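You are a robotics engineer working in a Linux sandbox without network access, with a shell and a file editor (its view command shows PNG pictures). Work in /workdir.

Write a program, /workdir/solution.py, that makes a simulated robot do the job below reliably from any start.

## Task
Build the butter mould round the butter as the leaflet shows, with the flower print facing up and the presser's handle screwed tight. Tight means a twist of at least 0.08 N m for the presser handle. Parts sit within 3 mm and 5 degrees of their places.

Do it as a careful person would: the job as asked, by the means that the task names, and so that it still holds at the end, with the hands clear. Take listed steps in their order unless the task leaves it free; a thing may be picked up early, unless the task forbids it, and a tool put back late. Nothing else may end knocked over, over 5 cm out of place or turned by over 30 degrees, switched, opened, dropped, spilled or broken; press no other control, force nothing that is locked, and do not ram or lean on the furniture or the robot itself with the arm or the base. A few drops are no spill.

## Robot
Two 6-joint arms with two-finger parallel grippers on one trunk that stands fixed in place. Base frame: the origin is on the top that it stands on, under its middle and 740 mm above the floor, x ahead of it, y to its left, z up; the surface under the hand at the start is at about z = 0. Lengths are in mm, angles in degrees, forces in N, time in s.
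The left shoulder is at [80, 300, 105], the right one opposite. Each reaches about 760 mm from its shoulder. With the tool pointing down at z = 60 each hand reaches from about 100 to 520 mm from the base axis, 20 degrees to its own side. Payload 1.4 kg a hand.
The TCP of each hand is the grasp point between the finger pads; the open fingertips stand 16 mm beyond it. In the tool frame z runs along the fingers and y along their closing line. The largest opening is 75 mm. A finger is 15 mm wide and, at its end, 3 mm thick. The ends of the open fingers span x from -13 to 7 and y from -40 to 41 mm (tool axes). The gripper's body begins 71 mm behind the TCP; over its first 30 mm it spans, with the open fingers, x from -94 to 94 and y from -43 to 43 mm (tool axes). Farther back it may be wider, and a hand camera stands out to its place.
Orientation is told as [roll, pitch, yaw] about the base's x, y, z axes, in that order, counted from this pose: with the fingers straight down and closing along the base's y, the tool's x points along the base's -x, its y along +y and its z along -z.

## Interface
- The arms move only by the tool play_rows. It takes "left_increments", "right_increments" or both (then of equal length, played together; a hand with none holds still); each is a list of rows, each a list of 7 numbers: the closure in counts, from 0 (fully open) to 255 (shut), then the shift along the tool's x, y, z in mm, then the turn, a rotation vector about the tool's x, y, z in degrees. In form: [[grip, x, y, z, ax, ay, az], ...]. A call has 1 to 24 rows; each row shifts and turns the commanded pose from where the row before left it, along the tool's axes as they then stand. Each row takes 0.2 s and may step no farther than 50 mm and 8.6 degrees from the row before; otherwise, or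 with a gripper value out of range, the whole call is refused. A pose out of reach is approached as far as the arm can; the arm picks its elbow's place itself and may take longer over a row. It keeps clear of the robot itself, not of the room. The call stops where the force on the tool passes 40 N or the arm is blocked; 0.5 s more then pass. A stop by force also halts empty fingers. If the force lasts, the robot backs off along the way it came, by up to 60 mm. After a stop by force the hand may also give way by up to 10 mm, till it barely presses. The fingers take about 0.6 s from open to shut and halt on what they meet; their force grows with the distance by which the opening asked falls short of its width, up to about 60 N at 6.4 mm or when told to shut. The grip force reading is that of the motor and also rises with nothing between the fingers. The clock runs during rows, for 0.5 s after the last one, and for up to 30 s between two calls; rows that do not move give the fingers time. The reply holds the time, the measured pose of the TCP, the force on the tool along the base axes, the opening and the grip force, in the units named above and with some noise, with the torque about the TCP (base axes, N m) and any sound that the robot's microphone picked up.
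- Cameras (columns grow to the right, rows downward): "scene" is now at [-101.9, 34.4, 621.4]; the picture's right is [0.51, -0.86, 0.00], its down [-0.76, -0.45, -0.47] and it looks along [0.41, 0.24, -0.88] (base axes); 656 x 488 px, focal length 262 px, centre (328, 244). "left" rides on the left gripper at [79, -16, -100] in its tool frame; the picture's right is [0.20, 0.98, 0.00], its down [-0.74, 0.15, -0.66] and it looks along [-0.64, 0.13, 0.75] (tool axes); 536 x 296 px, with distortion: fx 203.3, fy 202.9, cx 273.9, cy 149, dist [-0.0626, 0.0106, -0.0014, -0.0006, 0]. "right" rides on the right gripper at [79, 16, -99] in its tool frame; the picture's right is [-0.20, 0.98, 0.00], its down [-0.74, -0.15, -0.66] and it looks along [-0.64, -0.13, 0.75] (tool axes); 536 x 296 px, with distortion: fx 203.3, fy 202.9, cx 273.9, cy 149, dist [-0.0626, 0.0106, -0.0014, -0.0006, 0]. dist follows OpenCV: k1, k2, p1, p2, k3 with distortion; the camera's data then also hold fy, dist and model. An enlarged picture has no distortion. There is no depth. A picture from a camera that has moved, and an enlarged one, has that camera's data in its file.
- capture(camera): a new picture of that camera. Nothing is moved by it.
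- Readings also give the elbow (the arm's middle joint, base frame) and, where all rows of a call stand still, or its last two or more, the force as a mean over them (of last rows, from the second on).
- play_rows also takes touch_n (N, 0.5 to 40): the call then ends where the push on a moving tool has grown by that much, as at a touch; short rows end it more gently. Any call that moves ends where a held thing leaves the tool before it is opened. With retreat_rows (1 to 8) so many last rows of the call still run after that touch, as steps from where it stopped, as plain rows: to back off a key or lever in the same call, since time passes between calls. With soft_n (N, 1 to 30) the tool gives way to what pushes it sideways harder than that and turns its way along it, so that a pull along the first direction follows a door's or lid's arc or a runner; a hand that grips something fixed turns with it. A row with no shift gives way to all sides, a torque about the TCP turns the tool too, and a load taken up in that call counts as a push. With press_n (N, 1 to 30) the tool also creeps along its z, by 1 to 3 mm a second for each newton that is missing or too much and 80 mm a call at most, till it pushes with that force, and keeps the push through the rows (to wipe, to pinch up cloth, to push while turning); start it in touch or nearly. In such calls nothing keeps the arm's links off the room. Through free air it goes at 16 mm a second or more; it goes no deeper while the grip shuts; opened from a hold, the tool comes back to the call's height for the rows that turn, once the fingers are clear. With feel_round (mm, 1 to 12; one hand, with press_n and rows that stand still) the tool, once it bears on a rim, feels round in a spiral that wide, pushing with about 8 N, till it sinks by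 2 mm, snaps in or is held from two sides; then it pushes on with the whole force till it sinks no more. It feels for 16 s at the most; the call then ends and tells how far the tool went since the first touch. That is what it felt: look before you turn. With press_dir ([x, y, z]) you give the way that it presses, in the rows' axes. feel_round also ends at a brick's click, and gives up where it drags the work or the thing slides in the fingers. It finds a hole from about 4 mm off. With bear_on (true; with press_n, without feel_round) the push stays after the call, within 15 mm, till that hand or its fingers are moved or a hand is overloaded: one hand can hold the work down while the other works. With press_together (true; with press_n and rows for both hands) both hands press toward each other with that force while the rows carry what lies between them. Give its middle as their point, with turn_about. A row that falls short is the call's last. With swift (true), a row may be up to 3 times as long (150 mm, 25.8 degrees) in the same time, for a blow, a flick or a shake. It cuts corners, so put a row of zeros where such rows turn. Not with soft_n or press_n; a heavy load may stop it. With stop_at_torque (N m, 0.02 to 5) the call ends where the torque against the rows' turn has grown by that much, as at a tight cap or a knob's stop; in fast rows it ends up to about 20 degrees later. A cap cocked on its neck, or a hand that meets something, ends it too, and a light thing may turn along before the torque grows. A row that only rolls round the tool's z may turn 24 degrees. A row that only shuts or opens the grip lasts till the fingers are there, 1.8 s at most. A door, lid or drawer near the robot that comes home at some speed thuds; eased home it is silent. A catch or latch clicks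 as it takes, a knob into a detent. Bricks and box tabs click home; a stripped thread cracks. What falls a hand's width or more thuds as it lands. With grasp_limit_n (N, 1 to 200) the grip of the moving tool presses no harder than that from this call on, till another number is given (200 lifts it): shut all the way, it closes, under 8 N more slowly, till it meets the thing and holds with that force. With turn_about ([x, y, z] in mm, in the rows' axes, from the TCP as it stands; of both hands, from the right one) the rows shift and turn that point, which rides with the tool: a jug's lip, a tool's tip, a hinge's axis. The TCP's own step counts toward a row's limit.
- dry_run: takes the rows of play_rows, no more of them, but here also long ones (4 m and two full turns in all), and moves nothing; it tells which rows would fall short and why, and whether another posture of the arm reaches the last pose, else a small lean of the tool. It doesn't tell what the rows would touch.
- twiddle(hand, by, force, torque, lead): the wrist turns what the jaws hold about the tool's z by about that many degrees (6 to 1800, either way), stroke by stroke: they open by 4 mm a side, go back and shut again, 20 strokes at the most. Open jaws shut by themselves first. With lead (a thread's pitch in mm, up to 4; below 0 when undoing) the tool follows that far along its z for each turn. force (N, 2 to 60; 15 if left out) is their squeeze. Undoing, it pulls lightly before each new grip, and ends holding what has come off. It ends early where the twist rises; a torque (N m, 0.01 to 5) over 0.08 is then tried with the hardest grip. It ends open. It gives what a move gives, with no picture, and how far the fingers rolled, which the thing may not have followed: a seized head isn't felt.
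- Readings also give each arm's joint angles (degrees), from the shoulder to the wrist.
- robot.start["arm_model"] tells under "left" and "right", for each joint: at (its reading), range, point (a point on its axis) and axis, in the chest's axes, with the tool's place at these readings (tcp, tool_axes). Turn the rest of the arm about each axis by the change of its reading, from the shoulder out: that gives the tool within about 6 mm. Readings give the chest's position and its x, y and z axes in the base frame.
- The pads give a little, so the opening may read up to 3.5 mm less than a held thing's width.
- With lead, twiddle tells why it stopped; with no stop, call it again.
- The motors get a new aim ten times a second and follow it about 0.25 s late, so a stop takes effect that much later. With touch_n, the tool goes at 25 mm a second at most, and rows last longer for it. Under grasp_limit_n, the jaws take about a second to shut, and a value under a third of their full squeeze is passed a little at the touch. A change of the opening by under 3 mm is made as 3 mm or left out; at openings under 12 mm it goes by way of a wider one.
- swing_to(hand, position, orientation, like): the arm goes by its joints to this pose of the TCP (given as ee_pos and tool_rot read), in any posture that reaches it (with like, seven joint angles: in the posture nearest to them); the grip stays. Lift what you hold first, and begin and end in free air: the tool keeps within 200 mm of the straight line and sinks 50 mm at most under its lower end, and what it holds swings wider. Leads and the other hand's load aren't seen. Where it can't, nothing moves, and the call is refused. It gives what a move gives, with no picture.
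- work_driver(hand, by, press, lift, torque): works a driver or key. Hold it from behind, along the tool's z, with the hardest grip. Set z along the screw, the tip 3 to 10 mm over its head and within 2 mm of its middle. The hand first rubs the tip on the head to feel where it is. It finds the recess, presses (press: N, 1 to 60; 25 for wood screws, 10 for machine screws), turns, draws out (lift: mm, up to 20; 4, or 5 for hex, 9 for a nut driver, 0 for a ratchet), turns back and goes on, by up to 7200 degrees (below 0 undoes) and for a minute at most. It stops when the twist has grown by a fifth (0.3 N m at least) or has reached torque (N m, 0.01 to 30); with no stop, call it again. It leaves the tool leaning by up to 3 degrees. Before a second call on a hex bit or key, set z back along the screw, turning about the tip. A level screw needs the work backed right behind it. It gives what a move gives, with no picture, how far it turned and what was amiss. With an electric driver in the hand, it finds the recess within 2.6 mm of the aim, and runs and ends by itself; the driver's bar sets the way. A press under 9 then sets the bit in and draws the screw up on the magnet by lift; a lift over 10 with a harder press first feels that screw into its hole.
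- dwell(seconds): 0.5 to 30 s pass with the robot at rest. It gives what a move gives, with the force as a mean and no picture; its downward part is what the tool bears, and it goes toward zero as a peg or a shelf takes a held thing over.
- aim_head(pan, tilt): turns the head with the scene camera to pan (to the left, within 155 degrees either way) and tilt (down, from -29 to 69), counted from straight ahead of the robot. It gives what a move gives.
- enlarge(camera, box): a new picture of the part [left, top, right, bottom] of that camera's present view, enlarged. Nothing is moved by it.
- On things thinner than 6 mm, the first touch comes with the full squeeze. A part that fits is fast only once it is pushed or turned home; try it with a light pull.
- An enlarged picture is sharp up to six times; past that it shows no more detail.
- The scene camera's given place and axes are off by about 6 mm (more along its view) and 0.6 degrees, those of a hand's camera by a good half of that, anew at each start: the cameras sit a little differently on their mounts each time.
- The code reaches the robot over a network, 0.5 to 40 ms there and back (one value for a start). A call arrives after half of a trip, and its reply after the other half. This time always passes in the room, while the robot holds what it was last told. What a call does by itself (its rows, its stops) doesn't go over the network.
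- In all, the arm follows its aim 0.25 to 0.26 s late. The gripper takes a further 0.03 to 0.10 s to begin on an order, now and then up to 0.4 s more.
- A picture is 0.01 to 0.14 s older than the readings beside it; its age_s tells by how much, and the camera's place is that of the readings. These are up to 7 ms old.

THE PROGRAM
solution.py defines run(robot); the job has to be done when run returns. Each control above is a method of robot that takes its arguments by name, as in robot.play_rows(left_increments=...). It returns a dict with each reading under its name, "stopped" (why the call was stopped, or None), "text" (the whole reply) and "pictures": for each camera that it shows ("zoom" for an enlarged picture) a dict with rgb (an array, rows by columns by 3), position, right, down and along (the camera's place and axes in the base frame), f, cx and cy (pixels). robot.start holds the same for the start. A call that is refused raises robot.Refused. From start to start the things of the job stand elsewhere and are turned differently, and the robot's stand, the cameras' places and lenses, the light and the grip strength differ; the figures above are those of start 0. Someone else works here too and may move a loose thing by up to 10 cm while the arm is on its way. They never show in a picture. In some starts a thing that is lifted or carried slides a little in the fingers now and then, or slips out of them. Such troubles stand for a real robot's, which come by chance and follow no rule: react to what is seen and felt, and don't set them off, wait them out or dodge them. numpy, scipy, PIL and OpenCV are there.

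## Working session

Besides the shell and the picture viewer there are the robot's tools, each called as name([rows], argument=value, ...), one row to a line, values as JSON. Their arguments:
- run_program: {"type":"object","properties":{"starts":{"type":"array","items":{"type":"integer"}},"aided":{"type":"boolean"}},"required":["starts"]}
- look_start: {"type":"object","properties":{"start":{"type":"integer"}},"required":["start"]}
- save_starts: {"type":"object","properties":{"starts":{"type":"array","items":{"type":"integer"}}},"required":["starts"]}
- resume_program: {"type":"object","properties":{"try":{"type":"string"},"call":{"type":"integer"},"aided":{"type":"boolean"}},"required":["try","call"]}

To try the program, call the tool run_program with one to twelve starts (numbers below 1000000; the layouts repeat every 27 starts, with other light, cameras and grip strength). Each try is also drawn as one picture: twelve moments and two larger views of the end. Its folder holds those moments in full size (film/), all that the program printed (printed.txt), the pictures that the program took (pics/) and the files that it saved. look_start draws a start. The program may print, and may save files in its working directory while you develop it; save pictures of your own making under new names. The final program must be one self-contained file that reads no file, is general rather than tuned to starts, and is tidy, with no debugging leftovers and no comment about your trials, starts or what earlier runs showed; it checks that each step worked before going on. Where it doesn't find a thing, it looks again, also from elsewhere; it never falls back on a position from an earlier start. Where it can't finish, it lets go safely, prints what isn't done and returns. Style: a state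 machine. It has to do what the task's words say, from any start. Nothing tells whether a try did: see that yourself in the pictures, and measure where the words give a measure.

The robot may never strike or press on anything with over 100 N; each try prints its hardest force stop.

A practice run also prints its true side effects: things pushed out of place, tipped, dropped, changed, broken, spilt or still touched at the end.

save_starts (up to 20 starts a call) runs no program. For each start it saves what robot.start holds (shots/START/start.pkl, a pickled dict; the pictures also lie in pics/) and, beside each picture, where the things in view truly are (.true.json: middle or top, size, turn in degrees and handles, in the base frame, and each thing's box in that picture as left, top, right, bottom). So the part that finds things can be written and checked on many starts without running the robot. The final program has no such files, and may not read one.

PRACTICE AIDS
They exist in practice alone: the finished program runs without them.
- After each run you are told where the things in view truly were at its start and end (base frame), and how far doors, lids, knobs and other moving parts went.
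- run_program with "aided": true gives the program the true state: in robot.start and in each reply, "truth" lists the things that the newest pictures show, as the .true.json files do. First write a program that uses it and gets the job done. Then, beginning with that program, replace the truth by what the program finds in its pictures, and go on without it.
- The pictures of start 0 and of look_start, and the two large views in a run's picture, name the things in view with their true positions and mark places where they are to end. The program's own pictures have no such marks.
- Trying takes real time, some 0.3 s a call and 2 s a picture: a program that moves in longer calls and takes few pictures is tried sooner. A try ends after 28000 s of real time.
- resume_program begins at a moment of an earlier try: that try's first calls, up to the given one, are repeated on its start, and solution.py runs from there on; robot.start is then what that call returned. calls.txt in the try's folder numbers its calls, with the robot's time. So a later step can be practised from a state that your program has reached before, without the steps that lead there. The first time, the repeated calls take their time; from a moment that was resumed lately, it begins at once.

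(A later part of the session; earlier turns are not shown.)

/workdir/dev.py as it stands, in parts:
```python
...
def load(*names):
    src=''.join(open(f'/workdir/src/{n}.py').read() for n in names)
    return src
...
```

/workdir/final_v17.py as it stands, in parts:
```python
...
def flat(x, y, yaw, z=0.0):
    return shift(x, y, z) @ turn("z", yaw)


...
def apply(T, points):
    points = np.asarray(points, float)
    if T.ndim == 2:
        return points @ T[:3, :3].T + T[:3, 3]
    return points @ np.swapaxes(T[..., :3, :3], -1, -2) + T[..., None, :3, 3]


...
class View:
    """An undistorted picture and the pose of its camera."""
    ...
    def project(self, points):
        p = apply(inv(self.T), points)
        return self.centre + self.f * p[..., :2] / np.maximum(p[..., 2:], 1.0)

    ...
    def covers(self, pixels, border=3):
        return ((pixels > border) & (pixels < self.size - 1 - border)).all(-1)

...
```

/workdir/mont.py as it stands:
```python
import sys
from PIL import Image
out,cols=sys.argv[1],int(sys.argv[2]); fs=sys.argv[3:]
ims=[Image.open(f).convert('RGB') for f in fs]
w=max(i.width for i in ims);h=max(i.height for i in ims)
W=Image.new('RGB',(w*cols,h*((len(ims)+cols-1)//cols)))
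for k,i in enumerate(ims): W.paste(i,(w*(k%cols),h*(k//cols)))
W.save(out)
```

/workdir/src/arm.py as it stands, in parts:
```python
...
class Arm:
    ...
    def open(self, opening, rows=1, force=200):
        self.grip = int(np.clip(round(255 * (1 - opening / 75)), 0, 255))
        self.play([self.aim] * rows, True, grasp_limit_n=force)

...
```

run_program(starts=[295,296,297,298,299,300,301,302,303,304,305,306])

```text
start 295: the program ran to its end; ended at 983 s after 805 calls; force stops 0; side effects: none; picture: runs/065_start295/film.png
truly, at the start (base frame, mm): butter mould base middle [285.0, -239.0, 18.0], turned 162.0 degrees; flower print plate middle [186.0, -416.0, 6.0], turned 94.0 degrees; chilled butter block middle [36.0, -492.0, 24.0], turned 128.0 degrees; grooved side board middle [343.0, 19.0, 46.0], turned -104.0 degrees; end board middle [242.0, -4.0, 42.0], turned -14.0 degrees; clamping yoke middle [452.0, -30.0, 21.0], turned -19.0 degrees; grooved side board middle [298.0, 30.0, 46.0], turned -104.0 degrees; end board middle [265.0, 87.0, 42.0], turned -14.0 degrees; clamping yoke middle [124.0, -69.0, 21.0], turned -169.0 degrees; presser plate middle [200.0, -675.0, 15.0], turned -28.0 degrees; presser handle middle [402.0, -505.0, 17.0], turned -177.0 degrees; leaflet middle [609.0, -269.0, 133.0], turned -99.0 degrees; butter saucer middle [306.0, -461.0, 6.0], turned -97.0 degrees; cream crock middle [642.0, 225.0, 97.0], turned -97.0 degrees; board rack middle [298.0, 30.0, 11.0], turned -104.0 degrees; milk setting bowl middle [522.0, -718.0, 42.0], turned -97.0 degrees
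truly, at the end (base frame, mm): butter mould base middle [285.0, -239.0, 18.0], turned 162.0 degrees; chilled butter block middle [284.0, -238.0, 64.0], turned 161.0 degrees; grooved side board middle [294.0, -208.0, 58.0], turned -18.0 degrees; end board middle [226.0, -219.0, 62.0], turned -18.0 degrees; clamping yoke middle [362.0, -265.0, 87.0], turned -18.0 degrees; grooved side board middle [274.0, -269.0, 58.0], turned 162.0 degrees; end board middle [343.0, -258.0, 62.0], turned -18.0 degrees; clamping yoke middle [205.0, -213.0, 87.0], turned 162.0 degrees; presser plate middle [284.0, -239.0, 103.0], turned -20.0 degrees; presser handle middle [284.0, -239.0, 130.0], turned -142.0 degrees
The mould is built and its handle is tight.

start 296: the program ran to its end; ended at 959 s after 787 calls; force stops 0; side effects: none; picture: runs/065_start296/film.png
truly, at the start (base frame, mm): butter mould base middle [343.0, 276.0, 18.0], turned 114.0 degrees; flower print plate middle [114.0, -180.0, 6.0], turned -77.0 degrees; chilled butter block middle [333.0, 14.0, 28.0], turned -86.0 degrees; grooved side board middle [267.0, 531.0, 46.0], turned -84.0 degrees; end board middle [180.0, 475.0, 42.0], turned 6.0 degrees; clamping yoke middle [76.0, 612.0, 21.0], turned 113.0 degrees; grooved side board middle [221.0, 526.0, 46.0], turned -84.0 degrees; end board middle [170.0, 568.0, 42.0], turned 6.0 degrees; clamping yoke middle [83.0, 766.0, 21.0], turned -123.0 degrees; presser plate middle [149.0, 178.0, 15.0], turned -98.0 degrees; presser handle middle [183.0, -24.0, 17.0], turned 85.0 degrees; leaflet middle [590.0, 409.0, 133.0], turned -79.0 degrees; milk setting bowl middle [586.0, -168.0, 42.0], turned -83.0 degrees; butter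 saucer middle [333.0, 14.0, 6.0], turned -86.0 degrees; board rack middle [221.0, 526.0, 11.0], turned -84.0 degrees
truly, at the end (base frame, mm): butter mould base middle [343.0, 276.0, 18.0], turned 114.0 degrees; chilled butter block middle [342.0, 275.0, 64.0], turned -65.0 degrees; grooved side board middle [372.0, 288.0, 58.0], turned -66.0 degrees; end board middle [368.0, 219.0, 62.0], turned -67.0 degrees; clamping yoke middle [309.0, 351.0, 87.0], turned 114.0 degrees; grooved side board middle [313.0, 263.0, 58.0], turned 114.0 degrees; end board middle [317.0, 332.0, 62.0], turned -66.0 degrees; clamping yoke middle [376.0, 199.0, 87.0], turned 114.0 degrees; presser plate middle [343.0, 275.0, 103.0], turned 112.0 degrees; presser handle middle [343.0, 275.0, 130.0], turned -169.0 degrees
The mould is built and its handle is tight.

start 297: the program ran to its end; ended at 1086 s after 858 calls; force stops 0; side effects: none; picture: runs/065_start297/film.png
truly, at the start (base frame, mm): butter mould base middle [431.0, 371.0, 18.0], turned -9.0 degrees; flower print plate middle [83.0, 105.0, 6.0], turned -102.0 degrees; chilled butter block middle [480.0, 195.0, 24.0], turned -103.0 degrees; grooved side board middle [220.0, 466.0, 46.0], turned -122.0 degrees; end board middle [118.0, 475.0, 42.0], turned -32.0 degrees; clamping yoke middle [367.0, 770.0, 21.0], turned 70.0 degrees; grooved side board middle [181.0, 490.0, 46.0], turned -122.0 degrees; end board middle [167.0, 554.0, 42.0], turned -32.0 degrees; clamping yoke middle [242.0, 655.0, 21.0], turned -59.0 degrees; presser plate middle [168.0, -52.0, 15.0], turned 24.0 degrees; presser handle middle [343.0, -37.0, 17.0], turned -58.0 degrees; milk setting bowl middle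 [538.0, -160.0, 42.0], turned -94.0 degrees; butter saucer middle [311.0, 88.0, 6.0], turned -94.0 degrees; leaflet middle [682.0, 300.0, 133.0], turned -94.0 degrees; board rack middle [181.0, 490.0, 11.0], turned -122.0 degrees
truly, at the end (base frame, mm): butter mould base middle [431.0, 371.0, 18.0], turned -9.0 degrees; flower print plate middle [431.0, 371.0, 34.0], turned -9.0 degrees; grooved side board middle [425.0, 339.0, 58.0], turned 171.0 degrees; end board middle [491.0, 361.0, 62.0], turned 171.0 degrees; clamping yoke middle [512.0, 357.0, 87.0], turned 171.0 degrees; grooved side board middle [436.0, 403.0, 58.0], turned -9.0 degrees; end board middle [369.0, 380.0, 62.0], turned -9.0 degrees; clamping yoke middle [348.0, 385.0, 87.0], turned -9.0 degrees; presser plate middle [429.0, 371.0, 103.0], turned 169.0 degrees; presser handle middle [429.0, 371.0, 130.0], turned -177.0 degrees
A step has not worked: the arm stopped in row 6 (left hand): the held thing left the tool.
The mould is built and its handle is tight.

start 298: the program ran to its end; ended at 1008 s after 808 calls; force stops 0; side effects: none; picture: runs/065_start298/film.png
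truly, at the start (base frame, mm): butter mould base middle [309.0, 75.0, 18.0], turned -98.0 degrees; flower print plate middle [182.0, -327.0, 6.0], turned -25.0 degrees; chilled butter block middle [238.0, -162.0, 28.0], turned -111.0 degrees; grooved side board middle [416.0, 346.0, 46.0], turned -99.0 degrees; end board middle [318.0, 314.0, 42.0], turned -9.0 degrees; clamping yoke middle [345.0, 550.0, 21.0], turned -129.0 degrees; grooved side board middle [371.0, 353.0, 46.0], turned -99.0 degrees; end board middle [333.0, 406.0, 42.0], turned -9.0 degrees; clamping yoke middle [517.0, 483.0, 21.0], turned -102.0 degrees; presser plate middle [115.0, 10.0, 15.0], turned 73.0 degrees; presser handle middle [396.0, -113.0, 17.0], turned 37.0 degrees; milk setting bowl middle [444.0, -456.0, 42.0], turned -105.0 degrees; butter saucer middle [238.0, -162.0, 6.0], turned -111.0 degrees; leaflet middle [586.0, -85.0, 133.0], turned -101.0 degrees; board rack middle [371.0, 353.0, 11.0], turned -99.0 degrees
truly, at the end (base frame, mm): butter mould base middle [309.0, 75.0, 18.0], turned -98.0 degrees; flower print plate middle [310.0, 74.0, 34.0], turned 82.0 degrees; chilled butter block middle [312.0, 74.0, 64.0], turned -98.0 degrees; grooved side board middle [342.0, 70.0, 58.0], turned -98.0 degrees; end board middle [302.0, 13.0, 62.0], turned -98.0 degrees; clamping yoke middle [321.0, 157.0, 87.0], turned -98.0 degrees; grooved side board middle [277.0, 79.0, 58.0], turned 82.0 degrees; end board middle [317.0, 136.0, 62.0], turned -99.0 degrees; clamping yoke middle [298.0, -8.0, 87.0], turned -98.0 degrees; presser plate middle [310.0, 76.0, 103.0], turned 80.0 degrees; presser handle middle [310.0, 76.0, 130.0], turned 156.0 degrees
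The mould is built and its handle is tight.

start 299: the program ran to its end; ended at 1050 s after 840 calls; force stops 0; side effects: none; picture: runs/065_start299/film.png
truly, at the start (base frame, mm): butter mould base middle [401.0, 66.0, 18.0], turned -155.0 degrees; flower print plate middle [137.0, -109.0, 6.0], turned 170.0 degrees; chilled butter block middle [338.0, -191.0, 28.0], turned -82.0 degrees; grooved side board middle [368.0, 398.0, 46.0], turned -93.0 degrees; end board middle [274.0, 355.0, 42.0], turned -3.0 degrees; clamping yoke middle [453.0, 494.0, 21.0], turned -172.0 degrees; grooved side board middle [322.0, 400.0, 46.0], turned -93.0 degrees; end board middle [278.0, 449.0, 42.0], turned -3.0 degrees; clamping yoke middle [364.0, 561.0, 21.0], turned 37.0 degrees; presser plate middle [208.0, -382.0, 15.0], turned -151.0 degrees; presser handle middle [374.0, -370.0, 17.0], turned -23.0 degrees; butter saucer middle [338.0, -191.0, 6.0], turned -82.0 degrees; board rack middle [322.0, 400.0, 11.0], turned -93.0 degrees; milk setting bowl middle [592.0, -390.0, 42.0], turned -92.0 degrees; cream crock middle [642.0, 559.0, 97.0], turned -92.0 degrees
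truly, at the end (base frame, mm): butter mould base middle [401.0, 66.0, 18.0], turned -155.0 degrees; chilled butter block middle [402.0, 65.0, 64.0], turned 25.0 degrees; grooved side board middle [414.0, 37.0, 58.0], turned -156.0 degrees; end board middle [457.0, 92.0, 62.0], turned -155.0 degrees; clamping yoke middle [477.0, 100.0, 87.0], turned 24.0 degrees; grooved side board middle [388.0, 95.0, 58.0], turned 24.0 degrees; end board middle [345.0, 41.0, 62.0], turned -156.0 degrees; clamping yoke middle [325.0, 31.0, 87.0], turned -156.0 degrees; presser plate middle [400.0, 65.0, 103.0], turned -157.0 degrees; presser handle middle [400.0, 65.0, 130.0], turned -6.0 degrees
The mould is built and its handle is tight.

start 300: the program ran to its end; ended at 1072 s after 834 calls; force stops 0; side effects: none; picture: runs/065_start300/film.png
truly, at the start (base frame, mm): butter mould base middle [398.0, -45.0, 18.0], turned -11.0 degrees; flower print plate middle [119.0, -172.0, 6.0], turned 173.0 degrees; chilled butter block middle [194.0, 60.0, 24.0], turned 63.0 degrees; grooved side board middle [461.0, 156.0, 46.0], turned -114.0 degrees; end board middle [358.0, 150.0, 42.0], turned -24.0 degrees; clamping yoke middle [418.0, 333.0, 21.0], turned -71.0 degrees; grooved side board middle [419.0, 175.0, 46.0], turned -114.0 degrees; end board middle [396.0, 236.0, 42.0], turned -24.0 degrees; presser plate middle [160.0, -415.0, 15.0], turned 62.0 degrees; presser handle middle [348.0, -429.0, 17.0], turned -117.0 degrees; butter saucer middle [333.0, -264.0, 6.0], turned -91.0 degrees; board rack middle [419.0, 175.0, 11.0], turned -114.0 degrees; cream crock middle [606.0, 449.0, 97.0], turned -91.0 degrees; milk setting bowl middle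 [573.0, -500.0, 42.0], turned -91.0 degrees; leaflet middle [655.0, -58.0, 133.0], turned -92.0 degrees
truly, at the end (base frame, mm): butter mould base middle [398.0, -45.0, 18.0], turned -11.0 degrees; flower print plate middle [398.0, -44.0, 34.0], turned 169.0 degrees; chilled butter block middle [398.0, -46.0, 64.0], turned 169.0 degrees; grooved side board middle [391.0, -77.0, 58.0], turned 169.0 degrees; end board middle [337.0, -33.0, 62.0], turned -12.0 degrees; clamping yoke middle [316.0, -29.0, 87.0], turned 169.0 degrees; grooved side board middle [404.0, -13.0, 58.0], turned -11.0 degrees; end board middle [459.0, -56.0, 62.0], turned -12.0 degrees; clamping yoke middle [479.0, -61.0, 87.0], turned 169.0 degrees; presser plate middle [399.0, -45.0, 103.0], turned 167.0 degrees; presser handle middle [399.0, -45.0, 130.0], turned 106.0 degrees
The mould is built and its handle is tight.

start 301: the program ran to its end; ended at 1039 s after 817 calls; force stops 0; side effects: none; picture: runs/065_start301/film.png
truly, at the start (base frame, mm): butter mould base middle [300.0, -52.0, 18.0], turned -79.0 degrees; flower print plate middle [125.0, -114.0, 6.0], turned 102.0 degrees; chilled butter block middle [483.0, -107.0, 24.0], turned -139.0 degrees; grooved side board middle [380.0, 219.0, 46.0], turned -74.0 degrees; end board middle [304.0, 149.0, 42.0], turned 16.0 degrees; clamping yoke middle [14.0, 159.0, 21.0], turned 45.0 degrees; grooved side board middle [336.0, 206.0, 46.0], turned -74.0 degrees; end board middle [279.0, 239.0, 42.0], turned 16.0 degrees; clamping yoke middle [306.0, 400.0, 21.0], turned -82.0 degrees; presser plate middle [450.0, -443.0, 15.0], turned 136.0 degrees; presser handle middle [253.0, -307.0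, 17.0], turned -124.0 degrees; butter saucer middle [398.0, -287.0, 6.0], turned -81.0 degrees; board rack middle [336.0, 206.0, 11.0], turned -74.0 degrees; cream crock middle [539.0, 464.0, 97.0], turned -81.0 degrees; milk setting bowl middle [675.0, -476.0, 42.0], turned -81.0 degrees; leaflet middle [682.0, 81.0, 133.0], turned -82.0 degrees
truly, at the end (base frame, mm): butter mould base middle [300.0, -52.0, 18.0], turned -79.0 degrees; chilled butter block middle [299.0, -51.0, 64.0], turned -78.0 degrees; grooved side board middle [268.0, -58.0, 58.0], turned 101.0 degrees; end board middle [312.0, -112.0, 62.0], turned -79.0 degrees; clamping yoke middle [315.0, -134.0, 87.0], turned -79.0 degrees; grooved side board middle [331.0, -46.0, 58.0], turned -79.0 degrees; end board middle [289.0, 9.0, 62.0], turned 101.0 degrees; clamping yoke middle [284.0, 30.0, 87.0], turned -79.0 degrees; presser plate middle [299.0, -50.0, 103.0], turned -81.0 degrees; presser handle middle [299.0, -50.0, 130.0], turned -126.0 degrees
The mould is built and its handle is tight.

start 302: the program ran to its end; ended at 1084 s after 876 calls; force stops 0; side effects: none; picture: runs/065_start302/film.png
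truly, at the start (base frame, mm): butter mould base middle [335.0, -59.0, 18.0], turned -2.0 degrees; flower print plate middle [182.0, -191.0, 6.0], turned -172.0 degrees; chilled butter block middle [438.0, -198.0, 24.0], turned -33.0 degrees; grooved side board middle [275.0, 170.0, 46.0], turned -99.0 degrees; end board middle [177.0, 138.0, 42.0], turned -9.0 degrees; clamping yoke middle [416.0, 333.0, 21.0], turned -83.0 degrees; grooved side board middle [229.0, 177.0, 46.0], turned -99.0 degrees; end board middle [191.0, 231.0, 42.0], turned -9.0 degrees; clamping yoke middle [386.0, 213.0, 21.0], turned -170.0 degrees; presser plate middle [263.0, -444.0, 15.0], turned -2.0 degrees; presser handle middle [409.0, -402.0, 17.0], turned 73.0 degrees; butter saucer middle [367.0, -286.0, 6.0], turned -85.0 degrees; board rack middle [229.0, 177.0, 11.0], turned -99.0 degrees; cream crock middle [604.0, 412.0, 97.0], turned -89.0 degrees; leaflet middle [616.0, -154.0, 133.0], turned -92.0 degrees; milk setting bowl middle [611.0, -538.0, 42.0], turned -89.0 degrees
truly, at the end (base frame, mm): butter mould base middle [334.0, -59.0, 18.0], turned -2.0 degrees; flower print plate middle [334.0, -59.0, 34.0], turned 179.0 degrees; chilled butter block middle [333.0, -60.0, 64.0], turned -1.0 degrees; grooved side board middle [335.0, -27.0, 58.0], turned -2.0 degrees; end board middle [272.0, -58.0, 62.0], turned -2.0 degrees; clamping yoke middle [416.0, -62.0, 87.0], turned 178.0 degrees; grooved side board middle [333.0, -91.0, 58.0], turned 178.0 degrees; end board middle [395.0, -61.0, 62.0], turned -2.0 degrees; clamping yoke middle [251.0, -56.0, 87.0], turned 178.0 degrees; presser plate middle [333.0, -59.0, 103.0], turned -4.0 degrees; presser handle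 middle [333.0, -59.0, 130.0], turned -140.0 degrees
A step has not worked: the butter does not sit right.
The mould is built and its handle is tight.

start 303: the program ran to its end; ended at 1098 s after 931 calls; force stops 0; side effects: none; picture: runs/065_start303/film.png
truly, at the start (base frame, mm): butter mould base middle [391.0, 300.0, 18.0], turned -12.0 degrees; flower print plate middle [31.0, 143.0, 6.0], turned -149.0 degrees; chilled butter block middle [180.0, 218.0, 24.0], turned -60.0 degrees; grooved side board middle [363.0, 528.0, 46.0], turned -125.0 degrees; end board middle [261.0, 542.0, 42.0], turned -35.0 degrees; clamping yoke middle [140.0, 638.0, 21.0], turned -6.0 degrees; grooved side board middle [325.0, 554.0, 46.0], turned -125.0 degrees; end board middle [315.0, 619.0, 42.0], turned -35.0 degrees; clamping yoke middle [308.0, 703.0, 21.0], turned -108.0 degrees; presser plate middle [181.0, -155.0, 15.0], turned 21.0 degrees; presser handle middle [403.0, 104.0, 17.0], turned 97.0 degrees; milk setting bowl middle [501.0, -244.0, 42.0], turned -96.0 degrees; leaflet middle [646.0, 222.0, 133.0], turned -93.0 degrees; board rack middle [325.0, 554.0, 11.0], turned -125.0 degrees; butter saucer middle [280.0, 9.0, 6.0], turned -96.0 degrees
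truly, at the end (base frame, mm): butter mould base middle [391.0, 300.0, 18.0], turned -12.0 degrees; chilled butter block middle [389.0, 300.0, 64.0], turned -11.0 degrees; grooved side board middle [398.0, 331.0, 58.0], turned -12.0 degrees; end board middle [331.0, 313.0, 62.0], turned -12.0 degrees; clamping yoke middle [310.0, 318.0, 87.0], turned -12.0 degrees; grooved side board middle [384.0, 268.0, 58.0], turned 168.0 degrees; end board middle [451.0, 286.0, 62.0], turned -12.0 degrees; clamping yoke middle [473.0, 282.0, 87.0], turned -12.0 degrees; presser plate middle [391.0, 300.0, 103.0], turned 166.0 degrees; presser handle middle [391.0, 300.0, 130.0], turned 87.0 degrees
A step has not worked: the butter does not sit right.
The mould is built and its handle is tight.

start 304: the program ran to its end; ended at 983 s after 791 calls; force stops 0; side effects: none; picture: runs/065_start304/film.png
truly, at the start (base frame, mm): butter mould base middle [356.0, -161.0, 18.0], turned 18.0 degrees; chilled butter block middle [456.0, -327.0, 24.0], turned -91.0 degrees; grooved side board middle [389.0, 65.0, 46.0], turned -104.0 degrees; end board middle [288.0, 42.0, 42.0], turned -14.0 degrees; clamping yoke middle [234.0, 316.0, 21.0], turned -160.0 degrees; grooved side board middle [344.0, 76.0, 46.0], turned -104.0 degrees; end board middle [312.0, 133.0, 42.0], turned -14.0 degrees; clamping yoke middle [165.0, 47.0, 21.0], turned 177.0 degrees; presser plate middle [157.0, -606.0, 15.0], turned 134.0 degrees; presser handle middle [370.0, -656.0, 17.0], turned -20.0 degrees; butter saucer middle [356.0, -454.0, 6.0], turned -85.0 degrees; cream crock middle [551.0, 285.0, 97.0], turned -85.0 degrees; board rack middle [344.0, 76.0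, 11.0], turned -104.0 degrees; leaflet middle [634.0, -133.0, 133.0], turned -89.0 degrees; milk setting bowl middle [620.0, -663.0, 42.0], turned -85.0 degrees
truly, at the end (base frame, mm): butter mould base middle [356.0, -161.0, 18.0], turned 18.0 degrees; chilled butter block middle [355.0, -160.0, 64.0], turned 18.0 degrees; grooved side board middle [346.0, -130.0, 58.0], turned 18.0 degrees; end board middle [297.0, -180.0, 62.0], turned 18.0 degrees; clamping yoke middle [434.0, -136.0, 87.0], turned -162.0 degrees; grooved side board middle [365.0, -192.0, 58.0], turned -163.0 degrees; end board middle [414.0, -142.0, 62.0], turned 18.0 degrees; clamping yoke middle [276.0, -186.0, 87.0], turned -162.0 degrees; presser plate middle [354.0, -161.0, 103.0], turned -164.0 degrees; presser handle middle [354.0, -161.0, 130.0], turned -166.0 degrees
The mould is built and its handle is tight.

start 305: the program ran to its end; ended at 1064 s after 841 calls; force stops 0; side effects: none; picture: runs/065_start305/film.png
truly, at the start (base frame, mm): butter mould base middle [492.0, 172.0, 18.0], turned -175.0 degrees; flower print plate middle [267.0, 42.0, 6.0], turned -102.0 degrees; chilled butter block middle [192.0, 86.0, 24.0], turned 63.0 degrees; grooved side board middle [461.0, 492.0, 46.0], turned -105.0 degrees; end board middle [360.0, 470.0, 42.0], turned -15.0 degrees; clamping yoke middle [148.0, 438.0, 21.0], turned -141.0 degrees; grooved side board middle [417.0, 504.0, 46.0], turned -105.0 degrees; end board middle [385.0, 561.0, 42.0], turned -15.0 degrees; clamping yoke middle [558.0, 560.0, 21.0], turned 168.0 degrees; presser plate middle [100.0, -71.0, 15.0], turned -11.0 degrees; presser handle middle [265.0, -203.0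, 17.0], turned 8.0 degrees; milk setting bowl middle [550.0, -294.0, 42.0], turned -102.0 degrees; board rack middle [417.0, 504.0, 11.0], turned -105.0 degrees; butter saucer middle [359.0, -18.0, 6.0], turned -102.0 degrees
truly, at the end (base frame, mm): butter mould base middle [492.0, 172.0, 18.0], turned -175.0 degrees; chilled butter block middle [490.0, 173.0, 64.0], turned -174.0 degrees; grooved side board middle [489.0, 204.0, 58.0], turned 5.0 degrees; end board middle [553.0, 177.0, 62.0], turned -176.0 degrees; clamping yoke middle [409.0, 165.0, 87.0], turned -175.0 degrees; grooved side board middle [494.0, 140.0, 58.0], turned -175.0 degrees; end board middle [430.0, 167.0, 62.0], turned -176.0 degrees; clamping yoke middle [575.0, 179.0, 87.0], turned 5.0 degrees; presser plate middle [492.0, 172.0, 103.0], turned 3.0 degrees; presser handle middle [492.0, 172.0, 130.0], turned -85.0 degrees
The mould is built and its handle is tight.

start 306: the program ran to its end; ended at 1058 s after 817 calls; force stops 0; side effects: none; picture: runs/065_start306/film.png
truly, at the start (base frame, mm): butter mould base middle [420.0, -217.0, 18.0], turned -89.0 degrees; flower print plate middle [280.0, -700.0, 6.0], turned 57.0 degrees; chilled butter block middle [233.0, -198.0, 24.0], turned -69.0 degrees; grooved side board middle [200.0, 59.0, 46.0], turned -52.0 degrees; end board middle [156.0, -35.0, 42.0], turned 38.0 degrees; clamping yoke middle [418.0, 142.0, 21.0], turned -174.0 degrees; grooved side board middle [163.0, 31.0, 46.0], turned -52.0 degrees; end board middle [98.0, 40.0, 42.0], turned 38.0 degrees; clamping yoke middle [316.0, 124.0, 21.0], turned -6.0 degrees; presser plate middle [177.0, -556.0, 15.0], turned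 -69.0 degrees; presser handle middle [390.0, -689.0, 17.0], turned 26.0 degrees; butter saucer middle [346.0, -479.0, 6.0], turned -87.0 degrees; leaflet middle [649.0, -256.0, 133.0], turned -98.0 degrees; cream crock middle [567.0, 253.0, 97.0], turned -87.0 degrees; board rack middle [163.0, 31.0, 11.0], turned -52.0 degrees
truly, at the end (base frame, mm): butter mould base middle [420.0, -217.0, 18.0], turned -89.0 degrees; grooved side board middle [453.0, -217.0, 58.0], turned -89.0 degrees; end board middle [419.0, -155.0, 62.0], turned -90.0 degrees; clamping yoke middle [419.0, -134.0, 87.0], turned 91.0 degrees; grooved side board middle [388.0, -217.0, 58.0], turned 91.0 degrees; end board middle [422.0, -278.0, 62.0], turned -89.0 degrees; clamping yoke middle [421.0, -300.0, 87.0], turned -89.0 degrees; presser plate middle [421.0, -216.0, 103.0], turned -90.0 degrees; presser handle middle [421.0, -216.0, 130.0], turned 20.0 degrees
The mould is built and its handle is tight.
```

```bash
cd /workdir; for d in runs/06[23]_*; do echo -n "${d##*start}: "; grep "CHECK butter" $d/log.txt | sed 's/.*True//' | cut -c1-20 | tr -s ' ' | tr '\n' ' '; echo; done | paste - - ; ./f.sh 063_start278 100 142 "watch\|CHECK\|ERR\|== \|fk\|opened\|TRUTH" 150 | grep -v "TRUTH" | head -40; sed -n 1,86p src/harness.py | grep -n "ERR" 
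```

```text
254:  [ 1.26 0.46 0.02  	255:  [ 2.21 0.53 -0.01   [ 0.37 0.34 0.  
261:  [-1.01 -0.63 -0.01  	262:  [ 0.33 -0.22 0.02  
263:  [ 1.34 -0.37 0.  	264:  [-0.36 0.75 0.01  
265:  [ 0.4 -0.38 0.01  	266:  [ 1.31 0.92 -0.01  
267:  [ 0.98 0.05 0.01  	268:  [ 0.57 0.42 0.01  
269:  [-0.48 0.35 0.01  	282:  [ 2.83 1.52 -0.02   [ 0.55 0.11 -0.  
270:  [-0.27 1.08 -0.01  	271:  [ 0.85 -0.18 0.  
272:  [-0.21 -0.82 0.  	273:  [ 1.16 -0.58 -0.01  
274:  [-0.49 -0.02 0.  	275:  [ 0.53 0.23 0.  
276:  [-1.2 -1.48 0.02   [ 1.52 0.3 -0.01  	277:  [ 0.88 -1.49 0.  
278:  [ 1.82 -0.78 -0.02   [ 0.76 -1.12 -0.01  	279:  [-0.57 0.24 0.  
280:  [ 2.89 -1.81 -0.02   [ 1.22 -0.35 -0.01  	281:  [ 0.9 -1.16 0.01  
# 063_start278
 104 119 fk [2.42 -0.05 5.1 -0.48 -0.95 0.24] [0.48 -2.08 0.4 -0.97 0.35 -0.38]
 107 119 ERR watch butter [1.9 -1.49 -1.65] tilt 1.33 1
 107 119 watch [2.54 0.04 3.36 -0.26 -1.29 -0.03] in hand [-0.16 0.15 0.89 0.29 0.1 0.18]
 108 122 fk [-0.27 -1. 5.86 0.05 0.18 0.29] [0.31 -1.78 0.07 -0.72 0.35 -0.33]
 111 122 ERR watch butter [2.09 -0.55 -1.61] tilt 0.23 1
 111 122 watch [-0.21 -1.52 5.39 0.21 -0.14 0.36] in hand [-0.19 0.15 0.94 0.48 0.31 0.13]
 112 124 fk [-0.03 0.44 3.8 0.09 0.25 0.13] [-0.02 -1.6 0.27 -0.92 0.31 0.25]
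 113 125 fk [-1.11 -1.02 1.65 -0.01 0.15 0.36] [0.22 -0.08 0.26 -0.78 0.23 0.43]
 114 126 fk [1.27 -0.43 -0.57 -0.08 -0.25 0.11] [-0.03 -0.07 -0.21 0.05 -0.32 0.46]
 117 126 ERR watch butter [-0.35 -0.82 -3.15] tilt 0.47 1
 117 126 watch [2.25 -2.43 -0.15 -0.19 -0.4 0.23] in hand [-0.15 0.15 1.07 0.57 0.38 0.1 ]
 118 129 fk [2.07 -2.26 -0.33 -0.37 -0.61 0.19] [-0.15 -0.24 -0.9 -0.44 -0.44 0.44]
 119 130 fk [-0.83 -0.4 1.41 0.11 0. -0.16] [-0.23 -1.88 -0.76 -0.85 -0.22 0.15]
 120 131 fk [-2.21 0.62 2.22 0.18 0.52 0.11] [-0.17 -1.75 0.01 -0.39 0.31 -0.34]
 123 131 ERR watch butter [1.58 -0.4 -2.09] tilt 1.35 1
 123 131 watch [-4.14 0.62 1.92 0.1 1.35 0.21] in hand [-0.59 0.19 0.69 0.57 -0.53 0.08]
 124 134 fk [-1.15 -0.45 1.89 0.15 0.31 0.15] [0.1 0.05 -1.08 0.29 -0.31 0.34]
 125 135 fk [-0.53 1.27 2. 0.15 0.31 -0.05] [-0.07 0.15 -1.17 0.49 -0.31 0.4 ]
 126 136 fk [0.17 -0.13 0.93 0.09 -0.39 -0.01] [0.05 -0.3 -0.6 -0.12 -0.06 0.29]
 129 136 ERR watch butter [2.14 -0.79 -1.82] tilt 0.44 0
 129 136 watch [0.03 0.68 1.18 0.15 -0.42 -0.01] in hand [-0.51 0.23 0.74 0.55 -0.45 0.07]
 130 138 opened [-0.83 0.03 0.87] 50.40
 135 141 ERR check butter [1.2 -0.55 0.06] tilt 0.19 0
 139 144 ERR check butter [1.08 -0.53 0.08] tilt 0.24 0
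 142 154 CHECK butter True [1.82 -0.78 -0.02 -0.01 -0.02 -0.77]
58:        if d: e, tilt = min(d[-2:], key=lambda x: np.linalg.norm(x[0])); trace("  ERR", label, kind_of(name), e, "tilt", float(np.degrees(np.arccos(min(job.world.pose(name)[2, 2], 1)))), tilt)
```

```bash
cd /workdir; ls runs/065_start298/pics | grep png | sort -n | awk -F_ '$1>=110 && $1<=235' | sed 's/.png//' | tr '\n' ' '
```

```text
110_zoom 111_zoom 115_right 116_zoom 117_zoom 120_right 121_zoom 122_zoom 128_right 129_zoom 130_zoom 133_right 134_zoom 135_zoom 138_right 140_right 141_zoom 152_right 154_right 155_zoom 156_zoom 158_right 159_zoom 160_zoom 165_right 166_zoom 167_zoom 171_right 172_zoom 173_zoom 176_right 177_zoom 178_zoom 182_zoom 186_left 189_left 191_left 192_zoom 202_left 204_left 205_zoom 206_zoom 208_left 209_zoom 210_zoom 212_left 213_zoom 214_zoom 216_left 217_zoom 218_zoom 225_left 226_zoom 227_zoom 229_left 230_zoom 231_zoom 235_left 
```

```bash
cd /workdir; sed -n 48,60p src/harness.py | cut -c1-200; cat > tmp/c40.py <<'E'
import glob,re,numpy as np
np.set_printoptions(precision=1,suppress=True,linewidth=150)
vec=lambda l,k=0:np.array(re.findall(r'\[(.*?)\]',l)[k].split(),float)
R=[]
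for d in sorted(glob.glob('runs/059*/log.txt')+glob.glob('runs/06[23]*/log.txt')):
    L=open(d).read().splitlines()
    for i,l in enumerate(L):
        if '== release' in l and l.split()[4]=='butter':
            leg=[x for x in L[:i] if ' LEG ' in x][-1]
            if ' None ' in leg: continue
            j=next((k for k in range(i,len(L)) if ' CHECK ' in L[k]),None)
            if not j: continue
            side=leg.split()[4]
            b=np.array([m for x in L[:j] for m in re.findall(r'base\((-?\d+),(-?\d+),\d+ y(-?\d+)',x)][-1],float)
            bu=lambda ls:np.array([m for x in ls for m in re.findall(r'butter\((-?\d+),(-?\d+),(\d+)',x)][-1],float)
            u=np.array([np.cos(np.radians(b[2])),np.sin(np.radians(b[2]))]); out=b[:2]-[60,300 if side=='left' else -300]
            s=np.sign(u@out); u*=s; v=np.array([-u[1],u[0]]); M=np.array([u,v])
            ew=vec([x for x in L[:i] if 'ERR watch butter' in x][-1]); w=vec([x for x in L[:i] if ' watch [' in x][-1]); ih=vec([x for x in L[:i] if ' watch [' in x][-1],1)
            t0=bu(L[:i]); t1=bu(L[:j]); c=vec(L[j]); n=sum(' watch [' in x for x in L[L.index(leg):i])
            R.append(np.r_[int(d.split('start')[1][:3]),float(leg.split('lean')[1].split()[0]),n,w[:3],M@(t0[:2]-b[:2]),t0[2]-64,M@(t1[:2]-b[:2]),c[:2],ih[[0,2,4]]])
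R=np.array(R); print('start lean n | est at release | true at release (out,side,z) | true after | check | inhand x z pitch')
for r in R: print(' '.join(f'{x:5.1f}' if k>2 else f'{x:3.0f}' for k,x in enumerate(r)))
print(R.mean(0)); print(R.std(0))
E
python3 tmp/c40.py
```

```text
            c = (0, 255, 0) if abs(o) < 0.8 and t > .3 else ((0, 200, 255) if t > .3 else (255, 0, 255))
            cv2.circle(im, tuple(np.round(((p + .5) * k - .5) * 16).astype(int).tolist()), 14, c, -1, cv2.LINE_AA, 4)
    cv2.putText(im, f"{num} {label}", (4, 16), 0, 0.55, (255, 255, 0), 2)
    cv2.imwrite(f"ov/{num:04d}.jpg", im[..., ::-1], [cv2.IMWRITE_JPEG_QUALITY, 88])
def compare(job, label):
    base = [t for t in KNOWN if t[0] == "base"]; name = job.leg.name
    if base and job.leg.goal and name in job.world.value:
        B = job.world.pose("base"); yaw = yaw_of(B) + wrap(base[-1][4] - yaw_of(B), 180)
        est = apply(inv(B) @ job.world.pose(name), [0, 0, 14.5 if name == "presser" else BULK[kind_of(name)][2] / 2])
        d = [(est - apply(inv(flat(*base[-1][1:3], yaw, 3)), t[1:4]), t[5]) for t in KNOWN if t[0] == kind_of(name)]
        if d: e, tilt = min(d[-2:], key=lambda x: np.linalg.norm(x[0])); trace("  ERR", label, kind_of(name), e, "tilt", float(np.degrees(np.arccos(min(job.world.pose(name)[2, 2], 1)))), tilt)
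class Saver(pickle.Pickler):
    def persistent_id(s, o):
start lean n | est at release | true at release (out,side,z) | true after | check | inhand x z pitch
237 -15   3  -0.5   0.7   1.9   2.7   0.8   4.0   2.7   0.8   2.1   0.6  -1.5   2.9  -1.3
237  20   4   0.7  -0.1   1.4  -1.7   1.0   3.0  -2.6   1.5  -2.6   1.4  -1.2   2.9  -1.9
237  15   3   0.2  -0.3   3.0  -0.4   1.4   3.0  -0.4   1.4   0.2  -1.2  -0.7   0.7  -0.3
243  10   4  -0.1   0.1   1.5  -1.8  -1.3   3.0  -0.8  -1.1  -0.1  -0.4  -1.0   1.9  -1.5
244  15   3   0.6   0.6   1.6   1.0   0.1   2.0   1.0   0.1   0.8   0.3  -0.5   1.7  -2.4
252  -5   3   0.6  -0.3   1.3  -1.0   0.0   1.0  -1.0   0.0   1.4  -0.6  -0.6   0.9  -1.3
253   0   4  -0.4   0.5   1.8  -1.0   1.0   2.0  -1.0   1.0  -1.5   1.2  -0.9   1.0  -2.4
253  20   3  -0.1  -0.2   0.9   0.0  -1.0   2.0   0.0  -1.0  -0.5  -0.6  -0.2   1.4  -0.2
254  15   3   0.6  -0.2   1.9  -1.9   0.6   3.0  -2.2  -0.4   2.3   1.2  -1.7   2.2  -1.2
254   0   6   0.1   0.4   1.0  -1.2  -0.7   2.0  -1.0   0.3   0.9   0.0  -0.5   1.1   0.3
255  15   3  -0.2  -0.6   0.1  -2.0  -0.2   2.0  -2.0  -0.2   1.9   0.6  -1.7   1.7  -0.1
255  30   5   0.2  -0.2   1.3  -1.9  -1.2   2.0  -1.9  -1.2   1.4   1.9  -1.4   0.7  -1.8
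255   5   4   0.6  -0.4   1.4  -2.0  -0.2   2.0  -0.9  -1.1   0.3   1.4  -0.8   0.5  -0.1
256  15   3  -0.2   0.5   0.7  -1.0  -0.1   4.0  -0.1   1.0   0.1  -0.6  -1.9   3.6   0.3
257 -10   5  -0.3   0.2   1.6  -0.3   2.0   1.0  -0.3   2.0  -0.4   1.4  -0.6   1.0  -0.6
258  -5   3   0.6  -0.2   1.8  -1.3   0.5   4.0  -1.7   1.5   1.1  -1.3  -0.8   1.8  -0.6
259  40   4  -0.0  -0.2   1.9  -0.5  -1.3   3.0  -0.5  -1.3   1.0   1.0   0.0   0.6  -1.8
260  -5   3   0.0  -0.5   1.6   0.5   1.3   2.0   0.5   1.3  -0.5  -1.1   0.6   1.1  -0.1
254  15   3   0.4   0.1   0.8  -1.0   0.3   2.0  -1.0   0.3   1.3   0.5  -0.4   6.8  -2.5
255  15   4   0.4  -0.5   1.6  -2.0  -0.2   4.0  -3.0  -0.4   2.2   0.5  -0.8   2.1   0.4
255  30   4  -0.1  -0.7   0.1  -1.0  -0.1   1.0  -1.0  -0.1   0.4   0.3  -0.9   1.5  -1.6
261   5   3  -0.1  -0.2   1.5   0.1   1.0   2.0   1.1   0.9  -1.0  -0.6   1.0   1.4  -2.1
262  20   3   0.3   0.6   0.1   0.0   0.0   0.0   0.0   0.0   0.3  -0.2   2.4   4.0   0.1
263 -15   3  -0.2   0.5   0.6   0.9  -0.4   6.0   0.9  -0.4   1.3  -0.4  -2.2   5.7  -1.5
264 -10   6   0.1   0.3   1.2   0.9  -0.5   2.0   0.5   0.9  -0.4   0.8  -1.4   0.9  -0.5
265  25   6   0.6  -0.6   0.9  -0.9  -0.4   2.0   0.4  -0.9   0.4  -0.4  -0.1   2.2  -4.4
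266  20   3   0.4   0.1  -0.6  -1.9  -0.7   0.0  -1.9  -0.7   1.3   0.9  -0.1   1.3  -2.5
267   0   3   0.6   0.2   2.6  -1.0   0.3   3.0  -1.0   0.3   1.0   0.1   1.7   1.2  -1.8
268   0   4   0.6   0.0   0.9  -2.2   0.3   2.0  -1.0  -0.3   0.6   0.4  -1.2   1.7  -3.0
269  10   4  -0.7  -0.2   1.6   0.5  -1.3   2.0   0.5  -1.3  -0.5   0.3   0.8   0.8  -3.9
282  15   5   0.7   0.5   0.9  -2.9  -1.4   3.0  -3.8  -1.5   2.8   1.5  -1.1   2.9   0.2
282  30   3   0.1   0.0   1.1  -1.0  -0.1   1.0  -1.0  -0.1   0.6   0.1  -0.3   1.2  -0.6
270  10   3  -0.5   0.4   2.1  -0.8  -1.1   3.0   0.3  -2.0  -0.3   1.1  -1.8   1.7  -1.1
271  15   3   0.6   0.1   1.1   0.0   0.0   2.0   0.0   0.0   0.8  -0.2  -0.5   2.1  -1.6
272  30   3   0.4  -0.1   0.5   0.4   0.9   0.0   0.4   0.9  -0.2  -0.8   0.9  -0.4   0.2
273  20   4  -0.0  -0.5  -0.2  -1.2   0.8   1.0  -1.2   0.8   1.2  -0.6  -0.4   3.8  -1.5
274  15   4  -0.2  -0.3   2.5   0.0   0.0   2.0   0.0   0.0  -0.5  -0.0  -0.4   1.4   0.0
275  15   3   0.5  -0.0   2.1  -1.0  -1.0   3.0  -1.0  -1.0   0.5   0.2  -0.2   1.8   0.0
276   5   3   0.3  -0.0   0.8  -1.0  -0.2   2.0   1.7   1.4  -1.2  -1.5  -0.9   1.6  -1.4
276  20   4   0.2  -0.1   1.0  -0.8  -1.2   3.0  -0.8  -1.2   1.5   0.3  -1.6   1.6  -2.3
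277  10   3   0.1  -0.5   0.7  -0.6   1.3   2.0  -0.6   1.3   0.9  -1.5   0.8   2.3  -1.0
278  15   5   0.0   0.7   1.2  -2.0   0.2   3.0  -2.9   1.3   1.8  -0.8  -0.5   0.7  -0.5
278  30   5  -0.1  -0.5   2.1  -0.8   2.1   2.0  -1.8   2.2   0.8  -1.1  -1.1   0.3  -1.1
279  -5   6  -0.5   0.3   2.6   0.0   0.0   2.0   1.0  -0.0  -0.6   0.2  -0.7   1.1  -1.6
280  15   3  -0.3  -0.7   1.7  -2.1   1.9   5.0  -3.1   1.9   2.9  -1.8  -2.5   5.6  -4.4
280  30   3   0.1  -0.5   2.8  -2.0   0.9   3.0   0.0   0.0   1.2  -0.3  -2.0   2.0  -0.7
281  15   4   0.3   0.1   0.9  -0.7   1.2   2.0  -0.7   1.2   0.9  -1.2  -0.7   3.0  -2.2
[263.2  11.9   3.7   0.1  -0.    1.3  -0.8   0.1   2.3  -0.7   0.2   0.6   0.   -0.6   1.9  -1.3]
[12.5 12.8  1.   0.4  0.4  0.8  1.1  0.9  1.2  1.3  1.   1.1  0.9  1.   1.4  1.2]
```

```bash
cd /workdir; p=runs/065_start298/pics; ls $p | grep png | sort -n | awk -F_ '$1>=236 && $1<=345' | sed 's/.png//;s/_zoom/z/;s/_left/L/;s/_right/R/' | tr '\n' ' '; python3 mont.py tmp/a.png 3 $p/176_right.png $p/177_zoom.png $p/182_zoom.png
```

```text
237L 238z 245L 248L 249z 250z 254L 255z 256z 260L 261z 262z 267L 268z 269z 271L 272z 273z 279L 280z 281z 284L 285z 286z 290L 292L 293z 302L 304L 305z 306z 308L 309z 310z 315L 316z 317z 320L 321z 322z 329L 330z 331z 333L 334z 335z 338L 340L 341z 
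```

View /workdir/tmp/a.png

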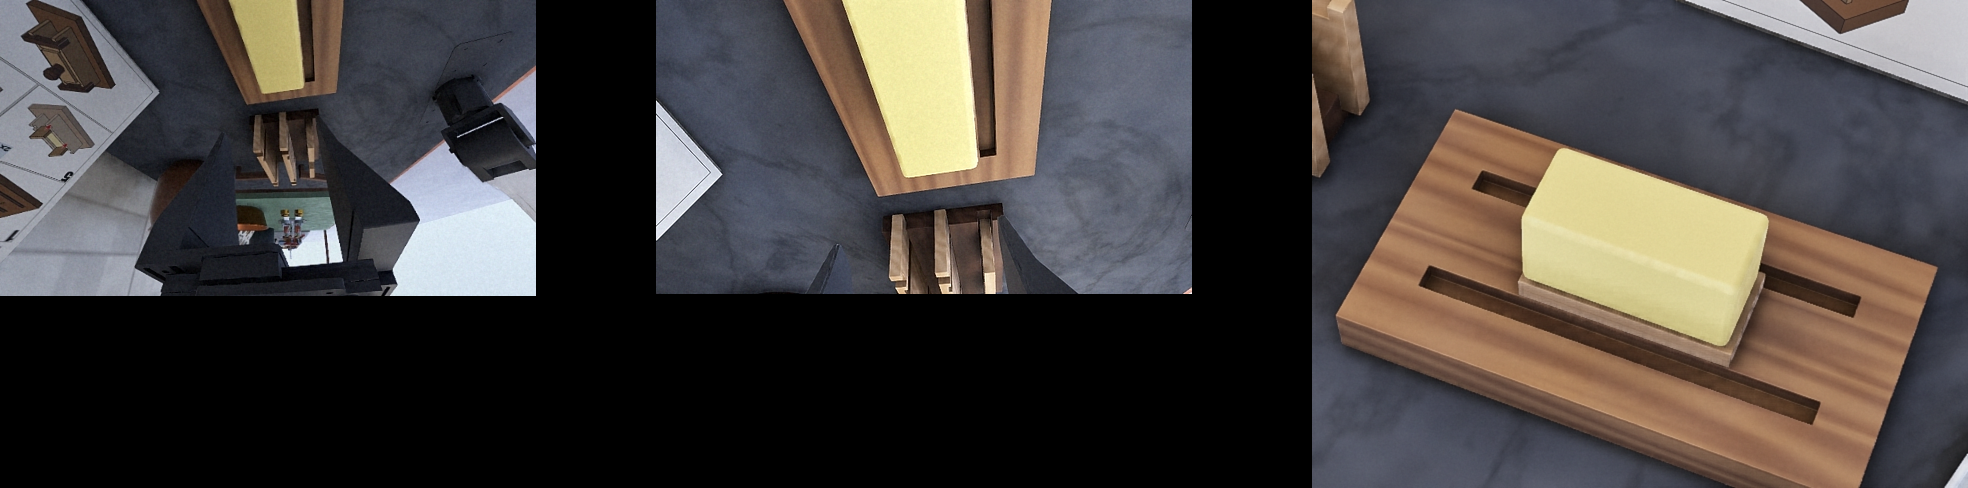

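```bash
cd /workdir; cat > tmp/c41.py <<'E'
import sys,json,glob,os
exec(open('/workdir/final_v17.py').read())
d=sys.argv[1]; B=flat(*map(float,sys.argv[2:5]),3); lo,hi=map(int,sys.argv[5:7])
tiles=[]
for f in sorted(glob.glob(f'runs/{d}/pics/*zoom.json'),key=lambda f:int(os.path.basename(f).split('_')[0])):
    n=int(os.path.basename(f).split('_')[0]); j=json.load(open(f))
    if not lo<=n<=hi or j['position'][2]<500: continue
    j['rgb']=cv2.imread(f[:-4]+'png')[...,::-1].copy(); v=View(j)
    if not v.covers(v.project(apply(B,[0,0,85])),60): continue
    xs,ys=np.meshgrid(np.arange(-75,75,.25),np.arange(-60,45,.25))
    px=v.project(apply(B,np.stack([xs,ys,85+0*xs],-1).reshape(-1,3))).reshape(*xs.shape,2).astype(np.float32)
    im=cv2.remap(j['rgb'],px[...,0],px[...,1],cv2.INTER_LINEAR).astype(float)
    m=(im[...,1]>0.93*im[...,0])&(im[...,2]<0.8*im[...,1])&(im[...,1]>90)
    far=[ys[m[:,k],k].max() if m[:,k].any() else np.nan for k in (140,220,300,380,460)]
    ends=[(xs[k,m[k]].min(),xs[k,m[k]].max()) if m[k].any() else None for k in (240,)]
    print(n,np.round(far,1),np.round(ends[0],1) if ends[0] else None)
E
python3 tmp/c41.py 065_start298 309.4 74.6 -98 165 420
```

```text
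167 [-21.8 -31.2 -42.8 -18.   22.5] [11.8 52.2]
173 [  1.2 -12.8  22.   22.2  22.5] [-53.8  51.8]
178 [22.5 22.5 22.8 22.8 22. ] [-54.  52.]
182 [22.5 22.5 22.8 22.5 22.5] [-54.   51.8]
206 [21.8 21.8 21.8  nan  nan] [-53.5 -53.5]
210 [21.8 21.5 19.5  nan  nan] None
214 [nan nan nan nan nan] None
218 [21.5 21.  21.  22.8  nan] [-40.8   2.2]
227 [22.2 22.5 22.2 22.2 -3.8] [-53.2  36.5]
231 [22.2 22.5 22.5 22.5 22.8] [-53.8  46.8]
250 [20.  18.5 21.  20.  20. ] [-54.2  45.8]
256 [18.2 19.5 19.2 20.5 20.2] [-54.2  46.2]
262 [14.2 14.  16.5 18.2 19.2] [-53.8  45.8]
269 [15.8 13.2 19.2 17.8 18.8] [-53.8  45. ]
273 [20.  19.5 20.5 20.2 20. ] [-54.2  46. ]
281 [20.5 20.5 20.5 20.2 21. ] [-54.2  47. ]
286 [20.5 21.  21.  20.8 21.2] [-54.2  47.8]
306 [19.5 20.  20.5 20.5 21.5] [-54.   46.5]
310 [18.5 19.5 21.  21.  21.2] [-47.   47.2]
317 [16.2 19.8 21.2 20.5 20.2] [-28.   46.8]
322 [ nan 19.  21.  20.8 20.5] [-30.5  47.2]
331 [19.5 20.2 21.5 21.8 20.5] [-50.2  46.8]
335 [19.8 20.8 21.5 21.5 20.5] [-51.   46.2]
354 [15.  18.8 17.5  nan 11.5] [-36.8   9. ]
358 [14.5 18.  18.   nan  nan] [-42.2   9. ]
362 [15.  13.  16.8  nan  nan] None
368 [ nan 15.  14.8 19.5  nan] [-22.8   3.5]
377 [16.8 14.  19.5 17.8  nan] [-33.2  37.8]
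381 [19.8 19.5 20.8 20.8 19.2] [-45.5  44.2]
400 [19.8 20.  20.2 21.  13. ] [-50.   39.5]
405 [19.2 19.2 20.  19.2 16.8] [-48.8  39.8]
411 [19.5 20.  20.8 20.  11. ] [-49.5  39. ]
416 [19.5 20.5 20.  21.5  8. ] [-46.8  42.8]
```

```bash
cd /workdir; p=runs/065_start298/pics; ls $p | grep png | sort -n | awk -F_ '$1>=410 && $1<=580' | sed 's/.png//;s/_zoom/z/;s/_left/L/;s/_right/R/' | tr '\n' ' '; python3 tmp/c41.py 065_start298 309.4 74.6 -98 420 580;  python3 mont.py tmp/a.png 3 $p/333_left.png $p/334_zoom.png $p/330_zoom.png
```

```text
410z 411z 414L 415z 416z 419L 420z 421z 425L 426z 427z 429L 430z 431z 437L 438z 439z 442L 443z 444z 447L 449L 450z 458L 461L 462z 463z 466L 467z 468z 472L 473z 474z 477L 478z 479z 482L 483z 484z 488L 489z 490z 492L 493z 494z 500L 501z 502z 505L 506z 507z 510L 512L 513z 520L 522L 523z 524z 526L 527z 528z 532L 533z 534z 536L 537z 538z 544L 545z 546z 548L 549z 550z 557R 559R 560z 572R 574R 575z 576z 421 [19.  20.5 20.8 19.5 16.2] [-48.8  42.5]
427 [19.8 19.  20.  20.  16. ] [-49.2  39.5]
431 [19.5 20.2 20.8 21.2 11.5] [-49.8  41.5]
439 [20.  20.  21.5 21.2  7.8] [-49.5  40. ]
444 [21.2 20.  20.8 20.8 12.8] [-50.2  41.5]
463 [13.8 18.5 15.5  nan 11.2] [-29.5  -3.5]
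468 [ 8.5 18.   nan  nan  nan] [-35.2  -7.2]
474 [17.  17.5 12.8  nan  nan] [-31.8  14. ]
479 [17.8 18.  18.8  5.8  nan] [-13.    2.8]
484 [ 9.5 14.  16.5  9.2  nan] [-16.8   3.8]
490 [ nan  nan 17.5  8.2  nan] [-31.    8.8]
494 [ 1. nan nan nan nan] [ 2.8 10. ]
502 [ nan 18.5 19.8 17.2  nan] [-26.2  34.5]
507 [18.8 18.8 20.2 18.5 14.5] [-49.5  42.5]
524 [nan nan nan nan nan] None
528 [nan nan nan nan nan] None
534 [nan nan nan nan nan] None
538 [nan nan nan nan nan] None
546 [nan nan nan nan nan] None
550 [nan nan nan nan nan] None
```

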